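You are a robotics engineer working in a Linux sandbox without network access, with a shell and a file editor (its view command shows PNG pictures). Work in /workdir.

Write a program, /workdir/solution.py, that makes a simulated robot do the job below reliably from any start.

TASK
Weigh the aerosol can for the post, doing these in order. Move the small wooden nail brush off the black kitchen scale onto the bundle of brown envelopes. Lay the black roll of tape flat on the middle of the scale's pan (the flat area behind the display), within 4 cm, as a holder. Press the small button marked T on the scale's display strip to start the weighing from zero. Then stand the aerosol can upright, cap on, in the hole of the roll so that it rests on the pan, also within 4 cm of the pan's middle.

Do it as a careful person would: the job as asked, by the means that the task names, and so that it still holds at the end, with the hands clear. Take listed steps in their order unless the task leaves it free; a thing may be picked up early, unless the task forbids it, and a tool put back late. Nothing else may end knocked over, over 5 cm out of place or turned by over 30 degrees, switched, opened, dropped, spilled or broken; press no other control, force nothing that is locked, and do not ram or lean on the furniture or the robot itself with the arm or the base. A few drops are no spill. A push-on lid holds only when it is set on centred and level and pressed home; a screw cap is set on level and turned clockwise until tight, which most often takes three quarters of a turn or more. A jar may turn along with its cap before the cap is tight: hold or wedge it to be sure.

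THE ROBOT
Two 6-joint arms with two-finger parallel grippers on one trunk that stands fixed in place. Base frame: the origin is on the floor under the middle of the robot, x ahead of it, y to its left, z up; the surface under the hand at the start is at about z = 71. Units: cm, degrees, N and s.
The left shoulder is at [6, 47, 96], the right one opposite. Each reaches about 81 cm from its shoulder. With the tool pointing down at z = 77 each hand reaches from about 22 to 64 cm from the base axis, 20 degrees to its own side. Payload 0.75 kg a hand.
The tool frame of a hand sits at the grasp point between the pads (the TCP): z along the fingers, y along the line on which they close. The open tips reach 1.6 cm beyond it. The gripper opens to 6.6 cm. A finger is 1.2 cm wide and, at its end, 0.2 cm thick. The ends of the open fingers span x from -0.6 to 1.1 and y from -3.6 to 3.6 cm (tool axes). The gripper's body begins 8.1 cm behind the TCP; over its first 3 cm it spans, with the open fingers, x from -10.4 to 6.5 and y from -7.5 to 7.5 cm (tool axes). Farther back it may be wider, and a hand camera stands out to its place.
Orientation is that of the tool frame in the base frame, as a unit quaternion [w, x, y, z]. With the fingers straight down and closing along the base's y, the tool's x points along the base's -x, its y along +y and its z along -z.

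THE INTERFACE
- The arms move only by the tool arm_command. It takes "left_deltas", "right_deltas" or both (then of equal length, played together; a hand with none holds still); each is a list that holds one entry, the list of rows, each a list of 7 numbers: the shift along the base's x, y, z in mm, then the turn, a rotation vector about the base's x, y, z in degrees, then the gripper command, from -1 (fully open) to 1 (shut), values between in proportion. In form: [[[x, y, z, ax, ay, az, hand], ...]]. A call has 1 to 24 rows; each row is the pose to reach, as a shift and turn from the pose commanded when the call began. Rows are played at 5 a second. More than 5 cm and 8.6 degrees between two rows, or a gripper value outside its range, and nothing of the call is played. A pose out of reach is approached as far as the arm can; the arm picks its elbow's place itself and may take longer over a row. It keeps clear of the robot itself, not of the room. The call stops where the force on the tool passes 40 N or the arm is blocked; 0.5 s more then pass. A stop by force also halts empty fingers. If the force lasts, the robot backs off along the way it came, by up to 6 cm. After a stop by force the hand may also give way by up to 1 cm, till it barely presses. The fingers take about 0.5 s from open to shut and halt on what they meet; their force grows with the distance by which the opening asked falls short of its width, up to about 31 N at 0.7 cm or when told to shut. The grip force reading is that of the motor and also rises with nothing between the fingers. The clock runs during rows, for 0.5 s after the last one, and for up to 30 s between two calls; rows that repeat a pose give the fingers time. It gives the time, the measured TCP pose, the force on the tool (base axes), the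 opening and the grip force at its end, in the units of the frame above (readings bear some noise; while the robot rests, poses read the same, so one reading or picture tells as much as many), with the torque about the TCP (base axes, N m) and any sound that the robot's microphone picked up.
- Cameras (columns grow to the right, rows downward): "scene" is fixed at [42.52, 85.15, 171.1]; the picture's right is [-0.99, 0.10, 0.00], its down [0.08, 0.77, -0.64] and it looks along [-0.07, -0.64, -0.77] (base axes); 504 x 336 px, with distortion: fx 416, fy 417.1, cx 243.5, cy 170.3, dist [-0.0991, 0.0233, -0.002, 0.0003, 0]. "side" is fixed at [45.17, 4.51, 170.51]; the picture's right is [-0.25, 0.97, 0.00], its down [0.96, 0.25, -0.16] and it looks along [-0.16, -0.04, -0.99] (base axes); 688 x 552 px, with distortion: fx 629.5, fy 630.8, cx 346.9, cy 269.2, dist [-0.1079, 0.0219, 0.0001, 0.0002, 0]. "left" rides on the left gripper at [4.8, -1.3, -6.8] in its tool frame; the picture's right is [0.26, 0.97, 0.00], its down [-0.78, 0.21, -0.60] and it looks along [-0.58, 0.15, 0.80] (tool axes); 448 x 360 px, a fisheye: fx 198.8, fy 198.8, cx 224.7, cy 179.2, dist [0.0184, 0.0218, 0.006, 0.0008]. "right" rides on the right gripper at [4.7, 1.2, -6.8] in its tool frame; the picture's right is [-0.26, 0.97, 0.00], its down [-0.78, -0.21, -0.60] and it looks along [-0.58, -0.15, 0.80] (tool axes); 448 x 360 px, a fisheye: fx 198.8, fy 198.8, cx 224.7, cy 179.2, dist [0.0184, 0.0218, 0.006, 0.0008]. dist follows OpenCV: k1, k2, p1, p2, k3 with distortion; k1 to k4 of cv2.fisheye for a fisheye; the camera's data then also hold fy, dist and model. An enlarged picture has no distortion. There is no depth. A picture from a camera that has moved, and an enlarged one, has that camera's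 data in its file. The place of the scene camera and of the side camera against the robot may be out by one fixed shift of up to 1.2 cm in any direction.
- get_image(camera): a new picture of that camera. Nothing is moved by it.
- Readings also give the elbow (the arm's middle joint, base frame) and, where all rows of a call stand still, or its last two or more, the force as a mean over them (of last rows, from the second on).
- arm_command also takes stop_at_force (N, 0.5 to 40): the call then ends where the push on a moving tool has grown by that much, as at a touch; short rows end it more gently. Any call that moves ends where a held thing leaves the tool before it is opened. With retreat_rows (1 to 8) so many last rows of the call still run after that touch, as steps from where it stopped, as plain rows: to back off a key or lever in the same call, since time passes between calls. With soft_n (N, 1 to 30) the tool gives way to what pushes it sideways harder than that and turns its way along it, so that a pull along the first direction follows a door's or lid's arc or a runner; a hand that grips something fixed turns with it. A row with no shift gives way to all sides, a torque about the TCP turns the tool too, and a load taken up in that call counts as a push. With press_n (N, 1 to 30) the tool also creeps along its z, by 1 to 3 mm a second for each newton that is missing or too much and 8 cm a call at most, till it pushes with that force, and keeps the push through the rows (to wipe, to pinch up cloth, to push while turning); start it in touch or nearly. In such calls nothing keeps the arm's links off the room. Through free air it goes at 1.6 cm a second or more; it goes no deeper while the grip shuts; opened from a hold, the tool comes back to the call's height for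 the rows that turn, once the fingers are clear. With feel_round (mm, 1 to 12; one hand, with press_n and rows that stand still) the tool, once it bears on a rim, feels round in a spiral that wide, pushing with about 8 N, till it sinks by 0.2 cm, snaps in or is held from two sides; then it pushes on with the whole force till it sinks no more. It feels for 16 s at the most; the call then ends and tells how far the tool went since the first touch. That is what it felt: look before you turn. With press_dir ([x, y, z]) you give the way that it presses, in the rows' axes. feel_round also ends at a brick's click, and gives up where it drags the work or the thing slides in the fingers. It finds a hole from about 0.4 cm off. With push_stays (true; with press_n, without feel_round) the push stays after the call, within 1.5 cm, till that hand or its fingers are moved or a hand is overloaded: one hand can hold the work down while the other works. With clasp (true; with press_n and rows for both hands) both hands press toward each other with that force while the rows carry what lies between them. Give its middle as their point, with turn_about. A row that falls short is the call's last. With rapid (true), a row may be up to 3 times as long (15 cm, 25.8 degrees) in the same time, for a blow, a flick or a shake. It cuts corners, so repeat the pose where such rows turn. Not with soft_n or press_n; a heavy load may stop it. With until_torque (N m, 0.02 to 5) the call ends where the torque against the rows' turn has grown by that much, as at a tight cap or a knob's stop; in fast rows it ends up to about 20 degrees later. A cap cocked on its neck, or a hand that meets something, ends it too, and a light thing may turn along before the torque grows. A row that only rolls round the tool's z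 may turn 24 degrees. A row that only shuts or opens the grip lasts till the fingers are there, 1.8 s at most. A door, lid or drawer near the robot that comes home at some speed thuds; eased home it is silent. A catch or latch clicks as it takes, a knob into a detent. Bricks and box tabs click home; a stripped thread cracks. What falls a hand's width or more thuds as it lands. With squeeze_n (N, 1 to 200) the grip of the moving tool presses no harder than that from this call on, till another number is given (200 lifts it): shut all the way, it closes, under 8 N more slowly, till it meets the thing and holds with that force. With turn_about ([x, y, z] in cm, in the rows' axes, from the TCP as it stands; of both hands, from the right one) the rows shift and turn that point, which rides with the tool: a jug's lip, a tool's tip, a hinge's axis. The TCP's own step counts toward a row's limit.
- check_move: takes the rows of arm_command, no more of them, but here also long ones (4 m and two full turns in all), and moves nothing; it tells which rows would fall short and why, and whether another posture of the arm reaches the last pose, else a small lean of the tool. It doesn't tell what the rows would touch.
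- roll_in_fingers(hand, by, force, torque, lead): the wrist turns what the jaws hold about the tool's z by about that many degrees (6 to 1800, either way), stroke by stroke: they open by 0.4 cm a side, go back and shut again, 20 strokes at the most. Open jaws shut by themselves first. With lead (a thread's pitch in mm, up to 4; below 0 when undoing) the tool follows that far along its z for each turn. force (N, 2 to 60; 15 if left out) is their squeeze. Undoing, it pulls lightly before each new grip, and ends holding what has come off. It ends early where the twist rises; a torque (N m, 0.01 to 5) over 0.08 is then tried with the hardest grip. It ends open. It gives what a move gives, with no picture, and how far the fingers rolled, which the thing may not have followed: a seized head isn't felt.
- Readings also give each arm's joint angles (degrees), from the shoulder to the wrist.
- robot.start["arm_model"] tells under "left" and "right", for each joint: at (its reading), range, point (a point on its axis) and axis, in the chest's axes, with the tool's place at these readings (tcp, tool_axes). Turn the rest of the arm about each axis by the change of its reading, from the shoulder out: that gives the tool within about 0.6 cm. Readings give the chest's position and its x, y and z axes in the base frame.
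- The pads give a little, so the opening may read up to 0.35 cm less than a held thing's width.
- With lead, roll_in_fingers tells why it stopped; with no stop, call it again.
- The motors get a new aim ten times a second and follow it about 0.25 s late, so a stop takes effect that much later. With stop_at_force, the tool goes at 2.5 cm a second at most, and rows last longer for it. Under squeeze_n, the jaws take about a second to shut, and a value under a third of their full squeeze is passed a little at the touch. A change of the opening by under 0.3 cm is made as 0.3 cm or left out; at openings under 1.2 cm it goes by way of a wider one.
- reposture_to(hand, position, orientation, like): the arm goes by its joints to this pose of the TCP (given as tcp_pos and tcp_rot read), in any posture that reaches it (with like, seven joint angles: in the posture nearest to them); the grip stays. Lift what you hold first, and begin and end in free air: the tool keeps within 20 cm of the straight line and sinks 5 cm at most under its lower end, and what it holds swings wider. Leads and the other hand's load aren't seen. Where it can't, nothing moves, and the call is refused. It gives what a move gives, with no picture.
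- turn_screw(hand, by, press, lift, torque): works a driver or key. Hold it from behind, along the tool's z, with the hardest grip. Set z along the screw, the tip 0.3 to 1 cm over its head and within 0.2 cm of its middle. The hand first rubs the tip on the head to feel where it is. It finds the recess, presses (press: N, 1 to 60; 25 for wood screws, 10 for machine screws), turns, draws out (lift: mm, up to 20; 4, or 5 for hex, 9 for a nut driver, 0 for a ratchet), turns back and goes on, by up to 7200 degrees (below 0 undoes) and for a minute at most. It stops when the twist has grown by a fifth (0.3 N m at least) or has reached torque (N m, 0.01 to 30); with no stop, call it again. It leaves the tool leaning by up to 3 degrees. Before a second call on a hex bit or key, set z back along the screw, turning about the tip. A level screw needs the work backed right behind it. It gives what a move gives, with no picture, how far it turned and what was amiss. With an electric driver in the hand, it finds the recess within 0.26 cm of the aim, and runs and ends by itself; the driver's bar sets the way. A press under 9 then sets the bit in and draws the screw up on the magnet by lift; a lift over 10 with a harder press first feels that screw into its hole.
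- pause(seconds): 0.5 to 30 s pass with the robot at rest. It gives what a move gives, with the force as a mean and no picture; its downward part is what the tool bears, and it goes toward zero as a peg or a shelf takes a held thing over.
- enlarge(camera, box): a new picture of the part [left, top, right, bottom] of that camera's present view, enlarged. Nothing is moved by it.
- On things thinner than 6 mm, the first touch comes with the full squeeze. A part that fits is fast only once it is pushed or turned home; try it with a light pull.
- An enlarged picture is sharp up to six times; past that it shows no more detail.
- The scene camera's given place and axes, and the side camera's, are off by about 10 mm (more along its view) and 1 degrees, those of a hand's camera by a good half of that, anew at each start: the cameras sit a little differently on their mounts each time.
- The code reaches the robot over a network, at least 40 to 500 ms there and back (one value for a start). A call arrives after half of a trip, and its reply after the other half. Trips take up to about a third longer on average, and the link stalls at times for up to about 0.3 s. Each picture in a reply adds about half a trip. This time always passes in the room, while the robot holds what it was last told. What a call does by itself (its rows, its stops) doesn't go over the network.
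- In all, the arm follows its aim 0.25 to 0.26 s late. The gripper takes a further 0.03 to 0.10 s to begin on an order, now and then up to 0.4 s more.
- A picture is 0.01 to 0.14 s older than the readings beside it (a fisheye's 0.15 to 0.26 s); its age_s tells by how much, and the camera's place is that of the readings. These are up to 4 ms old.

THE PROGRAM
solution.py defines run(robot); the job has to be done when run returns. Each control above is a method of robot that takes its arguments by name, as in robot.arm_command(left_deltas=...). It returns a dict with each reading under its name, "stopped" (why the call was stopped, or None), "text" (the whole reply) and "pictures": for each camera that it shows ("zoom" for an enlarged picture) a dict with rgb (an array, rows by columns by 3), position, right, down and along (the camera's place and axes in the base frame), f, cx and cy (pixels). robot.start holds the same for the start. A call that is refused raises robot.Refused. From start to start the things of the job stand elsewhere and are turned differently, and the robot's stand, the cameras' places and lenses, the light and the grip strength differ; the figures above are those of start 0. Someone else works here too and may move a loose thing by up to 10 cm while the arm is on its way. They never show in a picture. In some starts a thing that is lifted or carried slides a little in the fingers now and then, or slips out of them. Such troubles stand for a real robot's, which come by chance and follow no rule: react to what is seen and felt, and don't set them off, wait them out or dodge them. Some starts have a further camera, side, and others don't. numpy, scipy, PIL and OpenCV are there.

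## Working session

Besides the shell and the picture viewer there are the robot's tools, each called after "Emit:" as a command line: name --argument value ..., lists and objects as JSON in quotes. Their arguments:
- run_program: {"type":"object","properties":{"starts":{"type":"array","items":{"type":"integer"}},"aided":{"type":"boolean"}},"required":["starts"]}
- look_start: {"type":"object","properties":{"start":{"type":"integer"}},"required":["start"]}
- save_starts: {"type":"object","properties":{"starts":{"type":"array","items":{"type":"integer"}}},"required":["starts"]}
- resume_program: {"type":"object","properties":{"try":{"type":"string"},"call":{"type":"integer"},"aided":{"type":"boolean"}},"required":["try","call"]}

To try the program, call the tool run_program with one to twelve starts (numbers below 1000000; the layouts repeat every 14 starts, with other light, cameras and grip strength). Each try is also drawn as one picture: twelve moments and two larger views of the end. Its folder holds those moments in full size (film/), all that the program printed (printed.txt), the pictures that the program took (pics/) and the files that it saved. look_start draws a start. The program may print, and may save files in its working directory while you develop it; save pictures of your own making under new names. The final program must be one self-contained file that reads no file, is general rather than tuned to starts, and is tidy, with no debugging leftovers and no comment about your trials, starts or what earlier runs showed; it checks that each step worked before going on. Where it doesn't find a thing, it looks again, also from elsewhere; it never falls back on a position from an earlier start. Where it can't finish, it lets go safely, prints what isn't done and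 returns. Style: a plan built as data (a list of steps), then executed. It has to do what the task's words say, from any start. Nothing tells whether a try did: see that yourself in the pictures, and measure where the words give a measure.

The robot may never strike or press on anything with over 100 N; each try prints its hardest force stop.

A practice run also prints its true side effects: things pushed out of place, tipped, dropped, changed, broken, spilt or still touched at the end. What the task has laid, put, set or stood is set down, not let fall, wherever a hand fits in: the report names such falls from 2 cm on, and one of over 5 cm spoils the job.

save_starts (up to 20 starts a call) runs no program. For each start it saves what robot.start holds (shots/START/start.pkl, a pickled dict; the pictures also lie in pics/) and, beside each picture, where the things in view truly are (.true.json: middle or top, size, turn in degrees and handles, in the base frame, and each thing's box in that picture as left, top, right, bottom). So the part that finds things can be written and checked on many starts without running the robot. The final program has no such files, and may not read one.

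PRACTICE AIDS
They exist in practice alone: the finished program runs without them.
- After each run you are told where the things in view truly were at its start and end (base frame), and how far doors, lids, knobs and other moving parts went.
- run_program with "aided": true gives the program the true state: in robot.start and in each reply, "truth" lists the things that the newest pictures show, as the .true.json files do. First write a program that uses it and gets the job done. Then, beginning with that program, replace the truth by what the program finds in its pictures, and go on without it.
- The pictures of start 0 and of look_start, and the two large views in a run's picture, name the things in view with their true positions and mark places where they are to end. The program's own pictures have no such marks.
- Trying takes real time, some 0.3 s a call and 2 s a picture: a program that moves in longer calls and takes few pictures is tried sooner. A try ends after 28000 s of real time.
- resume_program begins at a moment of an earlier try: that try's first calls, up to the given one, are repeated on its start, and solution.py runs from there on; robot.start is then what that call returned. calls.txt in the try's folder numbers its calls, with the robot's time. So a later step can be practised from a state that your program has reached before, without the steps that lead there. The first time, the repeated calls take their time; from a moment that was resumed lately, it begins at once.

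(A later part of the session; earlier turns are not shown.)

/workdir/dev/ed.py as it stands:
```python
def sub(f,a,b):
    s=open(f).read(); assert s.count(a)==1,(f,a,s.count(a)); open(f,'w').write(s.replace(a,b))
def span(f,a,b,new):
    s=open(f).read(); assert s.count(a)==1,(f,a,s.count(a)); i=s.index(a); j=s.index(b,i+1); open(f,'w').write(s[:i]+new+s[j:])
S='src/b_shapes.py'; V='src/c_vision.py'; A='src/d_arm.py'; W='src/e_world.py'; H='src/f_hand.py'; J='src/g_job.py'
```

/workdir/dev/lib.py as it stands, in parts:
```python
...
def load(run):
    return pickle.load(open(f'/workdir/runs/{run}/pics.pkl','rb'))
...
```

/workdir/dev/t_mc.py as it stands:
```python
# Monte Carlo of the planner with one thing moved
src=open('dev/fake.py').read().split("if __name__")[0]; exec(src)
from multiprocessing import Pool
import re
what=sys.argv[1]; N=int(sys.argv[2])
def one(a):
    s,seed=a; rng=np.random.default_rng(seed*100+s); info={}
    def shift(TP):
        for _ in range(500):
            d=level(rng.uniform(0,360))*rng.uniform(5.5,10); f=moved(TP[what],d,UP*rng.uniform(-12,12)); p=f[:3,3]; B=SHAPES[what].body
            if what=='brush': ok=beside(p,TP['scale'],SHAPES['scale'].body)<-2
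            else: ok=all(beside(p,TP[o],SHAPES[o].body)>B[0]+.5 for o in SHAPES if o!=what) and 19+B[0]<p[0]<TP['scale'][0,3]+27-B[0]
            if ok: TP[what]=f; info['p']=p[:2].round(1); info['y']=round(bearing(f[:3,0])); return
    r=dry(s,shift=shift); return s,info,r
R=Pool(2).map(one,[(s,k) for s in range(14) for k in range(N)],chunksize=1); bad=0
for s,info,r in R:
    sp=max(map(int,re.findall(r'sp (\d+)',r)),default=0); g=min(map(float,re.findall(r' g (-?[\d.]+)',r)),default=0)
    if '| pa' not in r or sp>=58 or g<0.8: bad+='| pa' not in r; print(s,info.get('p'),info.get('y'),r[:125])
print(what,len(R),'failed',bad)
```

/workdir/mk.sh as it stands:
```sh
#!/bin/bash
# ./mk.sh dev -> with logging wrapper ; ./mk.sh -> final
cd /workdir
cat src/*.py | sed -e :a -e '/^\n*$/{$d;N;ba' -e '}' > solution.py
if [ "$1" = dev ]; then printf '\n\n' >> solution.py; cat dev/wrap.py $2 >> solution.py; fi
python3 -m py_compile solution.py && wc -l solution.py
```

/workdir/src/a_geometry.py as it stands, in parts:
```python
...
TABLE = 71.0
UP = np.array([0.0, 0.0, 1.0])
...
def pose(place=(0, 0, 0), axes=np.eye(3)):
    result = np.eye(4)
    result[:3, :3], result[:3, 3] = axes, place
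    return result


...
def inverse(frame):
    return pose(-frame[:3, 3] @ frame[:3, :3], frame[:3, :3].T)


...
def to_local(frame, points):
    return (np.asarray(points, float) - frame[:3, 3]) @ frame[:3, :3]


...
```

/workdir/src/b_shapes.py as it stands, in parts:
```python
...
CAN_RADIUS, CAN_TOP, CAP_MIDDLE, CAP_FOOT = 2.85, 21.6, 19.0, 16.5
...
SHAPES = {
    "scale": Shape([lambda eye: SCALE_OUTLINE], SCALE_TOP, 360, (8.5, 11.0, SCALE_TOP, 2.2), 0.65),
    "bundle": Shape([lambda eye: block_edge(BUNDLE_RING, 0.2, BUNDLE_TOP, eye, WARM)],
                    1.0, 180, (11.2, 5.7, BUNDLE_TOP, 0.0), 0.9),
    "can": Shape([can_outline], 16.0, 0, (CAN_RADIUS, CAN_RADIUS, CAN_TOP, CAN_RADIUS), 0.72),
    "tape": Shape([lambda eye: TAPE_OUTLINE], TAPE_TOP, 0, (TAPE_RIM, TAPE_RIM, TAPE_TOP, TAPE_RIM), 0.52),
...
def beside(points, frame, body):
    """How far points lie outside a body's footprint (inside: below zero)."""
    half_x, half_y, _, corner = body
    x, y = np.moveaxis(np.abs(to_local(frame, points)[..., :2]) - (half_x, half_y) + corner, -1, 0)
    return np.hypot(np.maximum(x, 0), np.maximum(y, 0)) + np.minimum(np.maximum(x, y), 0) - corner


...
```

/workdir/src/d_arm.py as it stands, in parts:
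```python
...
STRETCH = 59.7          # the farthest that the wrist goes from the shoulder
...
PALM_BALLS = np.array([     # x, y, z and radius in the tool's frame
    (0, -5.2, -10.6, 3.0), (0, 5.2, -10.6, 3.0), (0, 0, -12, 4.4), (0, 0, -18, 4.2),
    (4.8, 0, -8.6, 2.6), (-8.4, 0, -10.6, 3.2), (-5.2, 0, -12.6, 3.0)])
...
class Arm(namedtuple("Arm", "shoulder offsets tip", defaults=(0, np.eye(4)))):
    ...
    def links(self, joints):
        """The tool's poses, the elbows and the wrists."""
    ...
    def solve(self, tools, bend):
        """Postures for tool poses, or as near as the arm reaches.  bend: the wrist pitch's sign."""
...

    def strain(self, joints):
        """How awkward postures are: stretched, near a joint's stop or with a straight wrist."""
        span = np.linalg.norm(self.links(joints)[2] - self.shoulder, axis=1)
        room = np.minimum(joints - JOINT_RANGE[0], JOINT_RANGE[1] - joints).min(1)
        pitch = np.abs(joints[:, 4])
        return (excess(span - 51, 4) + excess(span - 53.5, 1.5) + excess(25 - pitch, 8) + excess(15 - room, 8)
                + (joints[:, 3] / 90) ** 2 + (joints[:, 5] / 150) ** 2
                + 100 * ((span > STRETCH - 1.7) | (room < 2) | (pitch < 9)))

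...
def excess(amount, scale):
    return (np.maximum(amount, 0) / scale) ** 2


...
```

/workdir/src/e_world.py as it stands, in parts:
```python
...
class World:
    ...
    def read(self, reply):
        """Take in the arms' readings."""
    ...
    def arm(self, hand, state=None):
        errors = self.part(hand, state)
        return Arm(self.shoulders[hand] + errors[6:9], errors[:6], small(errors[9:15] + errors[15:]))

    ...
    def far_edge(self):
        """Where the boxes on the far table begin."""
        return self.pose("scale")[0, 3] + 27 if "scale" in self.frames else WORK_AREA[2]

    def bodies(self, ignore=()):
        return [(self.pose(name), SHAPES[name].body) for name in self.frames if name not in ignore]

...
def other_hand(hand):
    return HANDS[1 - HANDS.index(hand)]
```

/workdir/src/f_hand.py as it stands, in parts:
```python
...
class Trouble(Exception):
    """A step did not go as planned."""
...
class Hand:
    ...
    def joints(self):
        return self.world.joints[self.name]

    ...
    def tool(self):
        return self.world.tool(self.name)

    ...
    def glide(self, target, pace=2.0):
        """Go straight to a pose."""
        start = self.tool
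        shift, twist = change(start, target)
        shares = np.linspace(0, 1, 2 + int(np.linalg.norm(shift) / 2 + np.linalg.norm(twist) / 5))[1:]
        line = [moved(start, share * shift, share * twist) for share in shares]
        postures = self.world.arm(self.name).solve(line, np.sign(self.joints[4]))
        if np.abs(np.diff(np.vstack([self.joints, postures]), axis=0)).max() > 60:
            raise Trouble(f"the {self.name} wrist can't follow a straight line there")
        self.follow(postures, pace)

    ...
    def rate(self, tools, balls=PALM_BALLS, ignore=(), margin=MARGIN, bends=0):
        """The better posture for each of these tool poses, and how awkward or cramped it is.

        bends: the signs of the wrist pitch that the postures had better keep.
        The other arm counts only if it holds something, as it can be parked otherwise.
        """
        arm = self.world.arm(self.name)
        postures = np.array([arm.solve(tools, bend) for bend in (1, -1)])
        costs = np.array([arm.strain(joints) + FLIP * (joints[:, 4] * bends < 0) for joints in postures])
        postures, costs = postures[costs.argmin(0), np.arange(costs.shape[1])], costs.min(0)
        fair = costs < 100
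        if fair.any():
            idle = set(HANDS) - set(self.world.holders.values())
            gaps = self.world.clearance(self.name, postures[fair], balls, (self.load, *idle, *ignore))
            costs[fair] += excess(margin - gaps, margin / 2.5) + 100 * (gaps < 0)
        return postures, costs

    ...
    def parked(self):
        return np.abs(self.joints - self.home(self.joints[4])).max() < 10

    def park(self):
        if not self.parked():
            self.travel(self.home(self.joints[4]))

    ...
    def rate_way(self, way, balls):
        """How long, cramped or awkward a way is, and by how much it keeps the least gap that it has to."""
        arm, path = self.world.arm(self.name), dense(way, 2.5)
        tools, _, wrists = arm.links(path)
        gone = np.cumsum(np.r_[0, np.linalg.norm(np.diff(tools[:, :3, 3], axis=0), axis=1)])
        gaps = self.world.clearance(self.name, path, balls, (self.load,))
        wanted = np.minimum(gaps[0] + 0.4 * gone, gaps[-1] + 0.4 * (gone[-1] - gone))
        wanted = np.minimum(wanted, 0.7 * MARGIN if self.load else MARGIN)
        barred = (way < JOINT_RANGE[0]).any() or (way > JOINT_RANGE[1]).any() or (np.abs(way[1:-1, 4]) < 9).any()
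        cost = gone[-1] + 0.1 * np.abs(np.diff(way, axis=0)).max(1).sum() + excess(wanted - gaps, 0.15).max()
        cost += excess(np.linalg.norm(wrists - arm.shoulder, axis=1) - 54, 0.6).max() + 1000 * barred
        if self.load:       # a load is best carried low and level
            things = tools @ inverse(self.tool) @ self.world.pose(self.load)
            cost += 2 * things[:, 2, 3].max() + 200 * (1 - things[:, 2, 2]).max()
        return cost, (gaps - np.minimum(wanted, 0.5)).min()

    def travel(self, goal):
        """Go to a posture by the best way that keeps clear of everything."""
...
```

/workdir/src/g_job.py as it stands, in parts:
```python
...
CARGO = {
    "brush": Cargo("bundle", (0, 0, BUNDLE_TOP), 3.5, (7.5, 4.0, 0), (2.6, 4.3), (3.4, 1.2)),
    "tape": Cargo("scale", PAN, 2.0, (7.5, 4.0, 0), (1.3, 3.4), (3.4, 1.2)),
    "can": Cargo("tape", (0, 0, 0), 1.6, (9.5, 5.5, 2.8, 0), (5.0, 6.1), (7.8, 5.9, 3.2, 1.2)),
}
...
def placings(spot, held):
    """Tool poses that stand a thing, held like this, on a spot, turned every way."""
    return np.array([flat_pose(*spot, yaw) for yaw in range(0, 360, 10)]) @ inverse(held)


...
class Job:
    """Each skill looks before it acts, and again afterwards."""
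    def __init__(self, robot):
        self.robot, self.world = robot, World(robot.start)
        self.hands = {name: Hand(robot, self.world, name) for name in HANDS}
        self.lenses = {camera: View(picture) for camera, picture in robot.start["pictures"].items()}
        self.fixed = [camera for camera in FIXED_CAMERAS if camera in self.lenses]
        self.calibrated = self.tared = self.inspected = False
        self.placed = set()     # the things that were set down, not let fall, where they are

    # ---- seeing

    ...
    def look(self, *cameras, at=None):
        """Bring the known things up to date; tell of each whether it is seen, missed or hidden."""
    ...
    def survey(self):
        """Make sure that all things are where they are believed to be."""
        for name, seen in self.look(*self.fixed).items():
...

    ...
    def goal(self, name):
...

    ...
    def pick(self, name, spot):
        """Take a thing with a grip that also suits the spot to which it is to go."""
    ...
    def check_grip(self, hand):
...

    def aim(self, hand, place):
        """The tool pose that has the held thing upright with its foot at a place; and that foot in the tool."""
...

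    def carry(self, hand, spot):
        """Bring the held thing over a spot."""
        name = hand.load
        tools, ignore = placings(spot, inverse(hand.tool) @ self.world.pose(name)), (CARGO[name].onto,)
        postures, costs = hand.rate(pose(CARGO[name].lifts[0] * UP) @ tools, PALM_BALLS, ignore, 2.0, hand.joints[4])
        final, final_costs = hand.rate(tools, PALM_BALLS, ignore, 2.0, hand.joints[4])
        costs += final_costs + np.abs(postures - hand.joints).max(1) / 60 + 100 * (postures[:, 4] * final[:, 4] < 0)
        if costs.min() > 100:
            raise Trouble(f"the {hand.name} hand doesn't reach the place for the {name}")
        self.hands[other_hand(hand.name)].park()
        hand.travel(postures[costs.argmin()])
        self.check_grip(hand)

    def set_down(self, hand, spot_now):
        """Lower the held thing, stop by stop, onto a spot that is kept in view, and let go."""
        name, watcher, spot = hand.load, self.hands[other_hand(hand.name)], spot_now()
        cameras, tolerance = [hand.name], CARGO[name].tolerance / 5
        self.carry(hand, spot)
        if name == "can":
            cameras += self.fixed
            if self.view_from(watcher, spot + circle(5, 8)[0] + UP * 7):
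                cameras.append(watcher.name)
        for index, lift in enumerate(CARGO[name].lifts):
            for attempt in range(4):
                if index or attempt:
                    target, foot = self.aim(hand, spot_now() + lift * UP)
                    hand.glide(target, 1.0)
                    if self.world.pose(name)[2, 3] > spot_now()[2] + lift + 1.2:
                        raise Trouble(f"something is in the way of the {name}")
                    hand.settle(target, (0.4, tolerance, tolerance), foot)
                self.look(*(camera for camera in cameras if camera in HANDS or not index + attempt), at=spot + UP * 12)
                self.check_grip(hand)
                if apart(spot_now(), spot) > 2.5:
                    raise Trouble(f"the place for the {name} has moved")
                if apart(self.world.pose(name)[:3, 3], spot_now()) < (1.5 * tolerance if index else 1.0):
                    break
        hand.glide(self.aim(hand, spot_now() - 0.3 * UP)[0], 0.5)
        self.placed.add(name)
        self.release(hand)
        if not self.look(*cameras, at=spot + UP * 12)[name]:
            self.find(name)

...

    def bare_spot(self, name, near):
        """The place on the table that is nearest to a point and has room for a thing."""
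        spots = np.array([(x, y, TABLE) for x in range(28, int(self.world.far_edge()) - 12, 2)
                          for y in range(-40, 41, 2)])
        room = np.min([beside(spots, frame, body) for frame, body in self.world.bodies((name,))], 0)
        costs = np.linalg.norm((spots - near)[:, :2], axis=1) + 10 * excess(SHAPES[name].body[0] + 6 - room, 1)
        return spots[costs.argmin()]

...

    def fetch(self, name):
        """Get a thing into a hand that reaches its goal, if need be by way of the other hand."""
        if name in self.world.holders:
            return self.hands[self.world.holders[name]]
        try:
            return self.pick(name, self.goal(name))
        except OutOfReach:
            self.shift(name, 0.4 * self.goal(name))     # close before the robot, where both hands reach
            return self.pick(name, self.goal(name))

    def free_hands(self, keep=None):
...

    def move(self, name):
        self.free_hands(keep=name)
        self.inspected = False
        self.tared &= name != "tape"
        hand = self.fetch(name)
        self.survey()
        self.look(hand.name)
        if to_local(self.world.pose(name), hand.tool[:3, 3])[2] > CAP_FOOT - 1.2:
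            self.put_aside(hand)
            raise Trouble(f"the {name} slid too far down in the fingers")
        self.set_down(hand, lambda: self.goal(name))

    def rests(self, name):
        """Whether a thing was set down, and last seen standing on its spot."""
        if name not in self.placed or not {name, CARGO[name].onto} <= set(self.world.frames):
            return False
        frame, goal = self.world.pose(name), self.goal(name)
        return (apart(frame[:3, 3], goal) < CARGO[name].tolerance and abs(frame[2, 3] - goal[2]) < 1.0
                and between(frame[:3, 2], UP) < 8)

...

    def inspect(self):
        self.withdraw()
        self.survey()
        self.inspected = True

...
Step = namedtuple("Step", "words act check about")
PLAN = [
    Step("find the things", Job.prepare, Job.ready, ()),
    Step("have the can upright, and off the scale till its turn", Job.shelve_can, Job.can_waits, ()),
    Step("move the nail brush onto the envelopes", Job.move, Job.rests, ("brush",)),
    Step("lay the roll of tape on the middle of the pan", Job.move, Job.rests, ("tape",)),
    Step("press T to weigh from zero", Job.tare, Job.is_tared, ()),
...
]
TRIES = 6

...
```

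View /tmp/m.png

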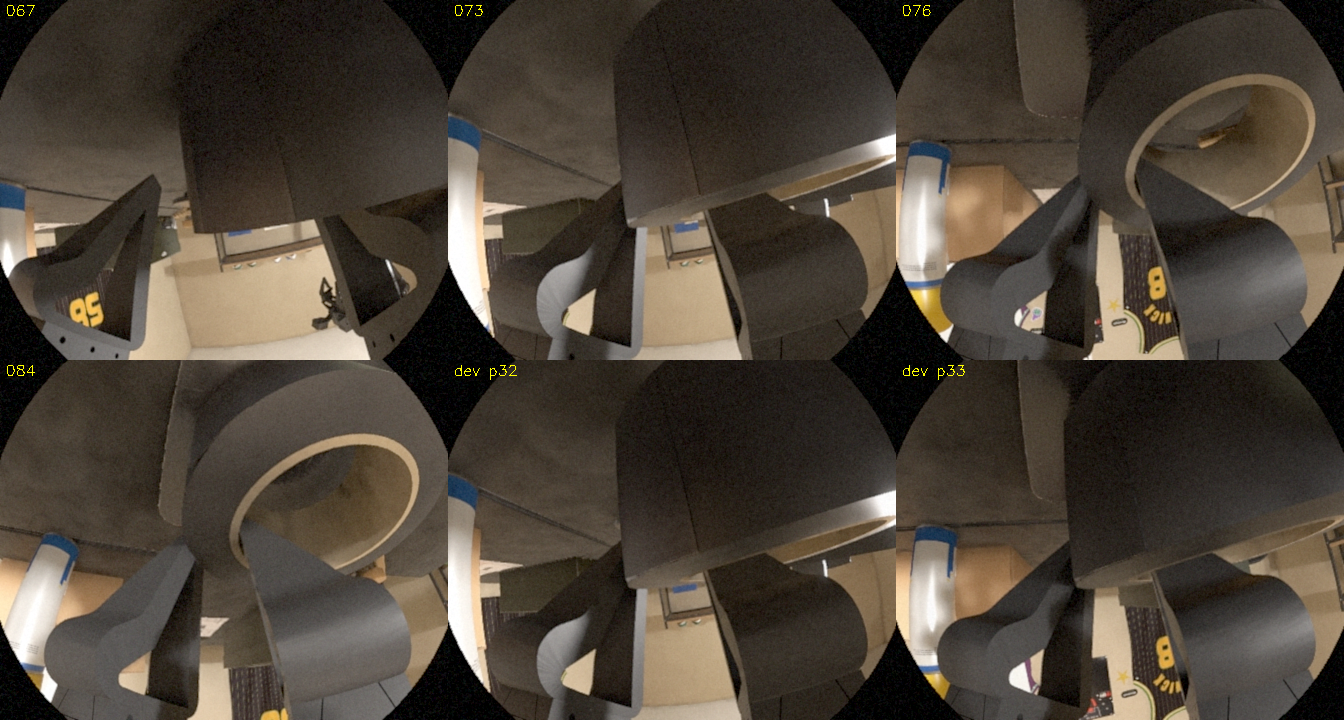

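```bash
cd /workdir && cat > /tmp/e3.py <<'EOF'
exec(open('dev/ed.py').read())
sub(A,'''    def strain(self, joints):
        """How awkward postures are: stretched, near a joint's stop or with a straight wrist."""
        span = np.linalg.norm(self.links(joints)[2] - self.shoulder, axis=1)
''','''    def span(self, joints):
        """How far the wrist is from the shoulder."""
        return np.linalg.norm(self.links(joints)[2] - self.shoulder, axis=1)

    def strain(self, joints):
        """How awkward postures are: stretched, near a joint's stop or with a straight wrist."""
        span = self.span(joints)
''')
sub(H,'''        postures = self.world.arm(self.name).solve(line, np.sign(self.joints[4]))
''','''        arm = self.world.arm(self.name)
        postures = arm.solve(line, np.sign(self.joints[4]))
        if arm.span(postures).max() > max(STRETCH - 0.9, arm.span(self.joints)[0]):
            raise Trouble(f"the {self.name} arm would be overstretched there")
''')
sub(H,'''        tools, _, wrists = arm.links(path)
        gone''','''        tools = arm.links(path)[0]
        gone''')
sub(H,"excess(np.linalg.norm(wrists - arm.shoulder, axis=1) - 54, 0.6).max()","excess(arm.span(path) - 54, 0.6).max()")
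span(J,'    def carry(self, hand, spot):','    def set_down','''    def landing(self, hand, spot):
        """How awkward it is at best to stand the held thing on a spot, and the posture over the spot for that."""
        name = hand.load
        tools, ignore = placings(spot, inverse(hand.tool) @ self.world.pose(name)), (CARGO[name].onto,)
        postures, costs = hand.rate(pose(CARGO[name].lifts[0] * UP) @ tools, PALM_BALLS, ignore, 2.0, hand.joints[4])
        final, final_costs = hand.rate(tools, PALM_BALLS, ignore, 2.0, hand.joints[4])
        costs += final_costs + np.abs(postures - hand.joints).max(1) / 60 + 100 * (postures[:, 4] * final[:, 4] < 0)
        return costs.min(), postures[costs.argmin()]

    def carry(self, hand, spot):
        """Bring the held thing over a spot."""
        cost, posture = self.landing(hand, spot)
        if cost > 100:
            raise Trouble(f"the {hand.name} hand doesn't reach the place for the {hand.load}")
        self.hands[other_hand(hand.name)].park()
        hand.travel(posture)
        self.check_grip(hand)

''')
span(J,'    def bare_spot(self, name, near):','    def fetch','''    def bare_spots(self, name, near):
        """The places on the table that are nearest to a point and have room for a thing, with how poor each is."""
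        spots = np.array([(x, y, TABLE) for x in range(28, int(self.world.far_edge()) - 12, 3)
                          for y in range(-39, 40, 3)])
        room = np.min([beside(spots, frame, body) for frame, body in self.world.bodies((name,))], 0)
        costs = np.linalg.norm((spots - near)[:, :2], axis=1) + 10 * excess(SHAPES[name].body[0] + 6 - room, 1)
        return [(spots[i], costs[i]) for i in np.argsort(costs)[:40]]

    def put_aside(self, hand):
        """Set the held thing down on a bare part of the table that is in easy reach."""
        near = 0.9 * self.world.pose(hand.load)[:3, 3] + 0.1 * self.world.shoulders[hand.name]
        spot, _ = min(self.bare_spots(hand.load, near), key=lambda one: one[1] + 2 * self.landing(hand, one[0])[0])
        self.set_down(hand, lambda: spot)

    def shift(self, name, near):
        """Move a thing to a bare part of the table."""
        spot, _ = self.bare_spots(name, near)[0]
        self.set_down(self.pick(name, spot), lambda: spot)

''')
span(J,'    def move(self, name):','    def rests','''    def grip_suits(self, hand):
        """Whether the fingers are still well below the can's cap, and can bring their load to its goal."""
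        height = to_local(self.world.pose(hand.load), hand.tool[:3, 3])[2]
        return height < CAP_FOOT - 1.2 and self.snags < 2 and self.landing(hand, self.goal(hand.load))[0] < 100

    def move(self, name):
        self.free_hands(keep=name)
        self.inspected = False
        self.tared &= name != "tape"
        self.snags = self.snags + 1 if name in self.world.holders else 0
        hand = self.fetch(name)
        self.survey()
        self.look(hand.name)
        if not self.grip_suits(hand):
            self.put_aside(hand)
            raise Trouble(f"the {name} needs a new grip")
        self.set_down(hand, lambda: self.goal(name))

''')
sub(J,'''        self.placed = set()     # the things that were set down, not let fall, where they are
''','''        self.placed = set()     # the things that were set down, not let fall, where they are
        self.snags = 0          # how often a thing could not be set down with the present grip
''')
sub(J,'''    def inspect(self):
''','''    def has_withdrawn(self):
        return all(hand.parked() and not hand.load for hand in self.hands.values())

    def inspect(self):
''')
s=open(J).read(); i=s.index('TRIES = 6')
open(J,'w').write(s[:i]+'''RETREAT = [Step("set down what is held and take the hands away", Job.withdraw, Job.has_withdrawn, ())]
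TRIES = 8


def open_steps(job, plan):
    return [step for step in plan if not step.check(job, *step.about)]


def attempt(job, act, *about):
    """Do one thing; after a trouble, get back into a safe state."""
    for action, arguments in ((act, about), (Job.recover, ()), (Job.recover, ())):
        try:
            return action(job, *arguments)
        except (Trouble, job.robot.Refused) as trouble:
            print("Trouble:", trouble)


def execute(job, plan):
    """Work on the first step whose check fails, till none is left or one has used up its tries."""
    tries = dict.fromkeys(plan, TRIES)
    while open_steps(job, plan) and tries[open_steps(job, plan)[0]]:
        step = open_steps(job, plan)[0]
        tries[step] -= 1
        attempt(job, step.act, *step.about)


def run(robot):
    job = Job(robot)
    execute(job, PLAN)
    execute(job, RETREAT)
    for step in open_steps(job, PLAN + RETREAT):
        print("Not done:", step.words)
''')
EOF
python3 /tmp/e3.py && cat > dev/f_resume.py <<'EOF'
# resume runs/025_start76 with the belief of the logged run 026 at picture 32
def _run(robot):
    st=pickle.load(open('/workdir/runs/026_start76/start.pkl','rb')); P=pickle.load(open('/workdir/runs/026_start76/pics.pkl','rb'))
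    now=robot.pause(seconds=0.5)
    class R:
        start=st
        def __getattr__(s,n): return getattr(robot,n)
    job=Job(R()); job.world.__dict__.update(pickle.loads(P[33]['world'])); job.world.read(now)
    job.calibrated=True; job.placed={'brush'}; job.hands['right'].grip=1.0
    def go_on(job):
        hand=job.hands['right']; job.look('right'); hand.glide(job.aim(hand,job.goal('tape')+3.4*UP)[0],1.0)
    if now['right_joint angles'][3]>40: attempt(job,go_on)
    else: attempt(job,Job.recover)
    execute(job,PLAN); execute(job,RETREAT)
    for step in open_steps(job,PLAN+RETREAT): print('Not done',step.words)
EOF
./mk.sh dev dev/f_resume.py; python3 dev/fake.py
```

```text
1631 solution.py
0 | br g 4.1 sp 51 p 80 | ta g 3.4 sp 54 p 78 | ta g 3.9 sp 53 p 0 | ca g 1.9 sp 50 p 16 | pa g 9.3 sp 42 p 0 
1 | br g 4.9 sp 53 p 90 | ta g 4.1 sp 54 p 90 | ta g 3.9 sp 54 p 0 | ca g 1.9 sp 47 p 16 | pa g 5.3 sp 39 p 0 
2 | br g 2.8 sp 54 p 60 | ta g 2.6 sp 54 p 66 | ta g 4.7 sp 52 p 0 | ca g 2.2 sp 52 p 10 | pa g 8.5 sp 49 p 0 
3 | br g 2.8 sp 54 p 60 | ta g 2.0 sp 54 p 48 | ta g 5.4 sp 52 p 0 | ca g 1.9 sp 51 p 16 | pa g 10.4 sp 43 p 0 
4 | br g 4.9 sp 50 p 90 | ta g 2.3 sp 54 p 60 | ta g 5.0 sp 52 p 0 | ca g 1.9 sp 48 p 16 | pa g 10.1 sp 39 p 0 
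5 | br g 2.8 sp 53 p 60 | ta g 3.8 sp 52 p 84 | ta g 4.5 sp 52 p 0 | ca g 1.9 sp 48 p 16 | pa g 7.6 sp 48 p 0 
6 | br g 3.4 sp 53 p 70 | ta g 2.0 sp 54 p 48 | ta g 5.8 sp 52 p 0 | ca g 1.9 sp 51 p 16 | pa g 10.4 sp 43 p 0 
7 | br g 3.4 sp 51 p 70 | ta g 3.8 sp 52 p 84 | ta g 3.9 sp 52 p 0 | ca g 1.9 sp 45 p 16 | pa g 8.7 sp 45 p 0 
8 | br g 2.8 sp 52 p 60 | ta g 3.4 sp 54 p 78 | ta g 4.2 sp 53 p 0 | ca g 1.9 sp 51 p 16 | pa g 9.3 sp 42 p 0 
9 | br g 2.1 sp 55 p 50 | ta g 3.8 sp 54 p 84 | ta g 4.5 sp 52 p 0 | ca g 1.9 sp 48 p 16 | pa g 7.1 sp 48 p 0 
10 | br g 5.6 sp 53 p 67 | ta g 2.3 sp 54 p 60 | ta g 4.8 sp 52 p 0 | ca g 1.9 sp 49 p 16 | pa g 9.7 sp 39 p 0 
11 | br g 2.5 sp 54 p 49 | ta g 2.9 sp 54 p 78 | ta g 4.2 sp 53 p 0 | ca g 1.9 sp 51 p 16 | pa g 10.2 sp 51 p 0 
12 | br g 4.1 sp 51 p 80 | ta g 3.0 sp 54 p 72 | ta g 3.9 sp 52 p 0 | ca g 1.9 sp 51 p 16 | pa g 6.0 sp 36 p 0 
13 | br g 3.4 sp 52 p 70 | ta g 2.0 sp 54 p 48 | ta g 5.8 sp 52 p 0 | ca g 1.9 sp 51 p 16 | pa g 10.3 sp 43 p 0 
```

Emit:
resume_program --try "runs/025_start76" --call 61 --aided true

```text
start 76: the program ran to its end; ended at 276 s after 105 calls; force stops 0; side effects: none; picture: runs/028_start76/film.png
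truly, at the start (base frame, cm): nail brush middle [47.4, 9.7, 74.5], turned -7.0 degrees; bundle of envelopes middle [63.2, 28.8, 71.7], turned 59.0 degrees; duct tape middle [45.4, -16.5, 73.4], turned 50.0 degrees; kitchen scale pan top [48.8, 5.0, 72.8], turned -90.0 degrees; kitchen scale tare button middle [38.4, -0.5, 72.9], slid to -0.0 (shut 0.0, open 0.2); air freshener can middle [67.5, -17.7, 80.7], turned 9.0 degrees; kitchen scale middle [47.0, 5.0, 71.9], turned -90.0 degrees; lid middle [67.5, -17.7, 90.0], turned 9.0 degrees
truly, at the end (base frame, cm): nail brush middle [63.3, 28.9, 74.1], turned -1.0 degrees; bundle of envelopes middle [63.2, 28.8, 71.7], turned 59.0 degrees; duct tape middle [48.6, 4.9, 75.2], turned 62.0 degrees; kitchen scale pan top [48.8, 5.0, 72.8], turned -90.0 degrees; kitchen scale tare button middle [38.4, -0.5, 72.9], slid to -0.0 (shut 0.0, open 0.2); air freshener can middle [48.7, 5.1, 82.5], turned 39.0 degrees; lid middle [48.7, 5.1, 91.8], turned 39.0 degrees
truly, parts that move: kitchen scale tare button slides from 0 (shut) to 2 (open) mm: -0 at the start, -0 to 1.3 on the way, -0 at the end; shoe box lid turns from 0 (shut) to 165 (open) degrees: -0 at the start, -0 to -0 on the way, -0 at the end; front short carton flap turns from 0 (shut) to 160 (open) degrees: -0 at the start, -0 to -0 on the way, -0 at the end; right long carton flap turns from 0 (shut) to 160 (open) degrees: 0 at the start, 0 to 0 on the way, 0 at the end; left long carton flap turns from 0 (shut) to 160 (open) degrees: 0 at the start, 0 to 0 on the way, 0 at the end
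Trouble: the right arm would be overstretched there
Trouble: the tape needs a new grip
t 274.0 cpu 26 calls 105 pics 59 troubles 2
```

Emit:
resume_program --try "runs/025_start76" --call 65 --aided true

```text
start 76: the program ran to its end; ended at 317 s after 132 calls; force stops 3, the hardest at 40 N; side effects: none; picture: runs/029_start76/film.png
truly, at the start (base frame, cm): nail brush middle [47.4, 9.7, 74.5], turned -7.0 degrees; bundle of envelopes middle [63.2, 28.8, 71.7], turned 59.0 degrees; duct tape middle [45.4, -16.5, 73.4], turned 50.0 degrees; kitchen scale pan top [48.8, 5.0, 72.8], turned -90.0 degrees; kitchen scale tare button middle [38.4, -0.5, 72.9], slid to -0.0 (shut 0.0, open 0.2); air freshener can middle [67.5, -17.7, 80.7], turned 9.0 degrees; kitchen scale middle [47.0, 5.0, 71.9], turned -90.0 degrees; lid middle [67.5, -17.7, 90.0], turned 9.0 degrees
truly, at the end (base frame, cm): nail brush middle [63.3, 28.9, 74.1], turned -1.0 degrees; bundle of envelopes middle [63.2, 28.8, 71.7], turned 59.0 degrees; duct tape middle [48.8, 5.0, 75.2], turned -64.0 degrees; kitchen scale pan top [48.8, 5.0, 72.8], turned -90.0 degrees; kitchen scale tare button middle [38.4, -0.5, 72.9], slid to -0.0 (shut 0.0, open 0.2); air freshener can middle [48.9, 5.2, 82.5], turned 35.0 degrees; lid middle [48.9, 5.2, 91.8], turned 35.0 degrees
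truly, parts that move: kitchen scale tare button slides from 0 (shut) to 2 (open) mm: -0 at the start, -0 to 1.3 on the way, -0 at the end; front short carton flap turns from 0 (shut) to 160 (open) degrees: -0 at the start, -0 to -0 on the way, -0 at the end; left long carton flap turns from 0 (shut) to 160 (open) degrees: 0 at the start, 0 to 0 on the way, 0 at the end; right long carton flap turns from 0 (shut) to 160 (open) degrees: 0 at the start, 0 to 0 on the way, 0 at the end
Trouble: the right hand was stopped in row 3 (right hand): the force on the tool passed its limit at 40 N (the readings are from after the stop); the commanded pose is now the measured one
Trouble: the right arm would be overstretched there
Trouble: the right arm would be overstretched there
Trouble: the right hand was stopped in row 4 (right hand): the force on the tool passed its limit at 40 N (the readings are from after the stop); the commanded pose is now the measured one
Trouble: the right arm would be overstretched there
Trouble: the right arm would be overstretched there
Trouble: the tape needs a new grip
t 315.1 cpu 30 calls 132 pics 77 troubles 7
```

```bash
cd /workdir; sed -n '1,/==== tare/p' runs/028_start76/log.txt | grep -v "   p[0-9]* \(scene\|side\)\|scale True\|scale None\|bundle\|brush\| can \|grip" | sed 's/dq .* q / q /' | cut -c1-170 | head -50
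```

```text
  99.8 ==== go_on
  99.8    put tape [50.86  6.07 75.67] right
  99.8   p0 right tape True 1.08/0.56 [50.84  6.08 75.66] err [-0.44  0.16  0.55] tilt 24/24
  99.8 TROUBLE the right arm would be overstretched there
  99.8 == recover
 103.3   p3 right tape True 1.15/0.56 [50.93  5.97 75.29] err [-0.36  0.06  0.18] tilt 24/24
 108.2 #7 right at [51.83  1.19 79.68] miss [-0.08 -0.18 -0.97]  q [ 51  54  62 -31  31  45] F [7.0, 8.4, -7.1] op 1.73
 108.2 ==== move tape
 108.2 == survey
 108.2   p6 right tape True 1.12/0.56 [50.85  5.75 75.2 ] err [-0.33  0.06  0.1 ] tilt 24/24
 108.2 == put_aside right
 108.2 == set_down right
 115.0 #11 right at [ 47.8  -19.03  78.69] miss [-0.64 -0.06 -0.23]  q [35 34 95 -4 35 13] F [2.1, 2.3, 3.3] op 1.73
 115.0   p7 right tape True 1.21/0.57 [ 45.23 -15.13  74.35] err [-0.33 -0.    0.15] tilt 1/1
 118.0 #13 right at [ 48.26 -19.14  76.48] miss [-0.19 -0.14 -0.11]  q [34 38 94 -4 32 13] F [-11.3, -7.4, 4.0] op 1.73
 118.0   p8 right tape True 1.23/0.56 [ 45.68 -15.16  72.1 ] err [-0.4  -0.05  0.1 ] tilt 1/1
 120.8 #15 right at [ 48.59 -18.93  75.46] miss [0.14 0.09 0.37]  q [34 39 94 -5 29 14] F [-9.9, -6.8, 6.9] op 1.73
 120.8 == release right
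 120.8    put tape [ 46.19 -14.9   71.  ] 
 125.3 #17 right at [ 47.09 -19.74  82.71] miss [0.47 0.11 0.27]  q [35 28 98 -5 36 14] F [13.6, 8.6, -7.2] op 6.59
 125.3   p9 right tape True 1.42/0.94 [ 46.12 -14.99  71.01] err [-0.38 -0.09  0.01] tilt 0/0
 125.3 == recover
 128.8 ==== move tape
 128.8 == pick tape
 128.8 == close_in tape
 128.8 == survey
 134.6 #22 right at [43.   -9.95 80.1 ] miss [ 0.12 -0.23 -0.34]  q [ 57  39  90 -47  45 100] F [-8.1, -13.9, 3.3] op 6.59
 134.6   p14 right tape True 1.31/0.49 [ 46.11 -14.97  71.01] err [-0.39 -0.07  0.01] tilt 0/0
 139.3 #26 right at [ 44.53 -10.12  77.72] miss [-0.08 -0.12  0.14]  q [ 54  42  89 -48  40  99] F [-8.8, -11.0, 5.5] op 6.59
 139.3   p15 right tape True 0.97/0.22 [ 46.11 -14.97  71.01] err [-0.39 -0.08  0.01] tilt 0/0
 142.3 #28 right at [ 46.89 -10.15  74.3 ] miss [-0.05  0.08 -0.05]  q [ 52  48  86 -51  36 100] F [-6.8, -7.6, 6.4] op 6.59
 142.3    put tape [ 46.12 -14.98  71.01] right
 147.8 #31 right at [ 46.98 -10.19  79.14] miss [ 0.05 -0.05 -0.39]  q [ 52  42  86 -45  40  93] F [8.3, 10.2, -11.5] op 2.14
 147.8 == survey
 147.8   p19 right tape True 0.48/0.44 [ 46.02 -14.61  75.9 ] err [-0.38 -0.13  0.  ] tilt 1/0
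 147.8 == set_down right
 155.9 #35 right at [43.89  6.61 78.87] miss [-0.27  0.08 -0.57]  q [ 50  56  58  27  37 -39] F [-17.1, -18.8, 2.3] op 2.14
 155.9   p20 right tape True 0.67/0.44 [48.15  4.9  75.34] err [-0.14  0.11 -0.06] tilt 2/2
 158.7 #37 right at [44.32  6.35 77.21] miss [ 0.18 -0.13 -0.05]  q [ 50  57  60  27  34 -41] F [4.2, 3.9, 2.1] op 2.14
 158.7   p21 right tape True 0.62/0.44 [48.53  4.67 73.91] err [-0.16  0.06 -0.09] tilt 0/1
 161.6 #39 right at [44.16  6.62 76.11] miss [-0.02  0.11  0.35]  q [ 50  58  60  27  32 -42] F [-4.0, -5.2, 2.5] op 2.14
 161.6 == release right
 161.6    put tape [48.43  5.   72.8 ] 
 166.3 #41 right at [43.2   2.78 82.88] miss [0.08 0.38 0.57]  q [ 49  43  75  29  31 -46] F [13.9, 16.1, -6.9] op 6.59
 166.3   p22 right tape True 1.36/0.71 [48.36  4.87 72.79] err [-0.24 -0.03 -0.01] tilt 0/0
 166.3 ==== tare
```

```bash
cd /workdir && cat dev/f_high.py dev/f_relay.py; for w in brush tape can; do python3 dev/t_mc.py $w 3 2>&1 | tail -1; done; ./mk.sh dev dev/f_high.py
```

```text
_g0=grasps; _N={'n':0}
def grasps(name):
    o,a=_g0(name)
    if name=='can':
        _N['n']+=1
        if _N['n']==1: o=pose((0,0,4.2))@o
    return o,a
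_p0=Job.pick; _N={'n':0}
def _pick(job,name,spot):
    _N['n']+=1
    if _N['n']==1: raise OutOfReach('test fault')
    if _N['n']>2: return _p0(job,name,spot)
    L=job.hands['left']; L.rate=lambda *a,**k:(lambda r:(r[0],r[1]+200))(Hand.rate(L,*a,**k))
    try: return _p0(job,name,spot)
    finally: del L.rate
Job.pick=_pick
brush 42 failed 0
tape 42 failed 0
can 42 failed 0
1623 solution.py
```

Emit:
run_program --starts '[2,10]' --aided true

```text
start 2: the program ran to its end; ended at 252 s after 171 calls; force stops 0; side effects: none; picture: runs/030_start2/film.png
truly, at the start (base frame, cm): nail brush middle [43.5, -3.1, 74.5], turned 95.0 degrees; bundle of envelopes middle [53.3, 22.5, 71.7], turned -109.0 degrees; duct tape middle [41.4, -29.4, 73.4], turned 97.0 degrees; kitchen scale pan top [48.8, 0.0, 72.8], turned -90.0 degrees; kitchen scale tare button middle [38.4, -5.5, 72.9], slid to -0.0 (shut 0.0, open 0.2); air freshener can middle [69.4, -17.2, 80.7], turned 128.0 degrees; kitchen scale middle [47.0, 0.0, 71.9], turned -90.0 degrees; lid middle [69.4, -17.2, 90.0], turned 128.0 degrees; front short carton flap middle [82.5, -27.1, 85.5], turned to -0.0 degrees (shut 0.0, open 160.0)
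truly, at the end (base frame, cm): nail brush middle [53.4, 22.4, 74.1], turned 89.0 degrees; bundle of envelopes middle [53.3, 22.5, 71.7], turned -109.0 degrees; duct tape middle [49.0, -0.2, 75.2], turned 49.0 degrees; kitchen scale pan top [48.8, 0.0, 72.8], turned -90.0 degrees; kitchen scale tare button middle [38.4, -5.5, 72.9], slid to -0.0 (shut 0.0, open 0.2); air freshener can middle [48.8, 0.0, 82.5], turned 163.0 degrees
truly, parts that move: kitchen scale tare button slides from 0 (shut) to 2 (open) mm: -0 at the start, -0 to 1.4 on the way, -0 at the end; front short carton flap turns from 0 (shut) to 160 (open) degrees: -0 at the start, -0 to -0 on the way, -0 at the end; shoe box lid turns from 0 (shut) to 165 (open) degrees: -0 at the start, -0 to -0 on the way, -0 at the end; left long carton flap turns from 0 (shut) to 160 (open) degrees: 0 at the start, 0 to 0 on the way, 0 at the end; right long carton flap turns from 0 (shut) to 160 (open) degrees: 0 at the start, 0 to 0 on the way, 0 at the end
Trouble: the can needs a new grip
t 250.8 cpu 36 calls 171 pics 97 troubles 1

start 10: the program ran to its end; ended at 255 s after 173 calls; force stops 0; side effects: none; picture: runs/030_start10/film.png
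truly, at the start (base frame, cm): nail brush middle [49.1, 9.3, 74.5], turned 46.0 degrees; bundle of envelopes middle [48.0, 30.0, 71.7], turned -166.0 degrees; duct tape middle [33.7, -21.2, 73.4], turned 58.0 degrees; kitchen scale pan top [43.8, 5.0, 72.8], turned -90.0 degrees; kitchen scale tare button middle [33.4, -0.5, 72.9], slid to -0.0 (shut 0.0, open 0.2); air freshener can middle [58.2, -3.6, 80.7], turned -173.0 degrees; lid middle [58.2, -3.6, 90.0], turned -173.0 degrees; kitchen scale middle [42.0, 5.0, 71.9], turned -90.0 degrees
truly, at the end (base frame, cm): nail brush middle [47.8, 30.3, 74.1], turned 90.0 degrees; bundle of envelopes middle [48.0, 30.0, 71.7], turned -166.0 degrees; duct tape middle [43.5, 4.8, 75.2], turned -31.0 degrees; kitchen scale pan top [43.8, 5.0, 72.8], turned -90.0 degrees; kitchen scale tare button middle [33.4, -0.5, 72.9], slid to -0.0 (shut 0.0, open 0.2); air freshener can middle [43.4, 5.0, 82.5], turned -148.0 degrees; lid middle [43.4, 5.0, 91.8], turned -148.0 degrees
truly, parts that move: kitchen scale tare button slides from 0 (shut) to 2 (open) mm: -0 at the start, -0 to 1 on the way, -0 at the end; shoe box lid turns from 0 (shut) to 165 (open) degrees: -0 at the start, -0 to -0 on the way, -0 at the end; left long carton flap turns from 0 (shut) to 160 (open) degrees: 0 at the start, 0 to 0 on the way, 0 at the end; right long carton flap turns from 0 (shut) to 160 (open) degrees: 0 at the start, 0 to 0 on the way, 0 at the end; front short carton flap turns from 0 (shut) to 160 (open) degrees: -0 at the start, -0 to -0 on the way, -0 at the end
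Trouble: the can needs a new grip
t 253.5 cpu 39 calls 173 pics 97 troubles 1
```

```bash
cd /workdir; ./mk.sh dev dev/f_relay.py
```

```text
1625 solution.py
```

Emit:
run_program --starts '[11]' --aided true

```text
start 11: the program ran to its end; ended at 216 s after 161 calls; force stops 0; side effects: none; picture: runs/031_start11/film.png
truly, at the start (base frame, cm): nail brush middle [46.9, 0.3, 74.5], turned 8.0 degrees; bundle of envelopes middle [48.4, 32.6, 71.7], turned -124.0 degrees; duct tape middle [40.4, -29.3, 73.4], turned -26.0 degrees; kitchen scale pan top [48.8, -5.0, 72.8], turned -90.0 degrees; kitchen scale tare button middle [38.4, -10.5, 72.9], slid to -0.0 (shut 0.0, open 0.2); air freshener can middle [55.4, -22.4, 80.7], turned -36.0 degrees; lid middle [55.4, -22.4, 90.0], turned -36.0 degrees; kitchen scale middle [47.0, -5.0, 71.9], turned -90.0 degrees
truly, at the end (base frame, cm): nail brush middle [48.6, 32.6, 74.1], turned 150.0 degrees; bundle of envelopes middle [48.4, 32.6, 71.7], turned -124.0 degrees; duct tape middle [48.6, -5.1, 75.2], turned 38.0 degrees; kitchen scale pan top [48.8, -5.0, 72.8], turned -90.0 degrees; kitchen scale tare button middle [38.4, -10.5, 72.9], slid to -0.0 (shut 0.0, open 0.2); air freshener can middle [48.6, -4.9, 82.5], turned -16.0 degrees
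truly, parts that move: kitchen scale tare button slides from 0 (shut) to 2 (open) mm: -0 at the start, -0 to 2 on the way, -0 at the end; front short carton flap turns from 0 (shut) to 160 (open) degrees: -0 at the start, -0 to -0 on the way, -0 at the end; left long carton flap turns from 0 (shut) to 160 (open) degrees: 0 at the start, 0 to 0 on the way, 0 at the end
t 215.2 cpu 33 calls 161 pics 88 troubles 1
```

```bash
cd /workdir && ./mk.sh dev
```

```text
1616 solution.py
```

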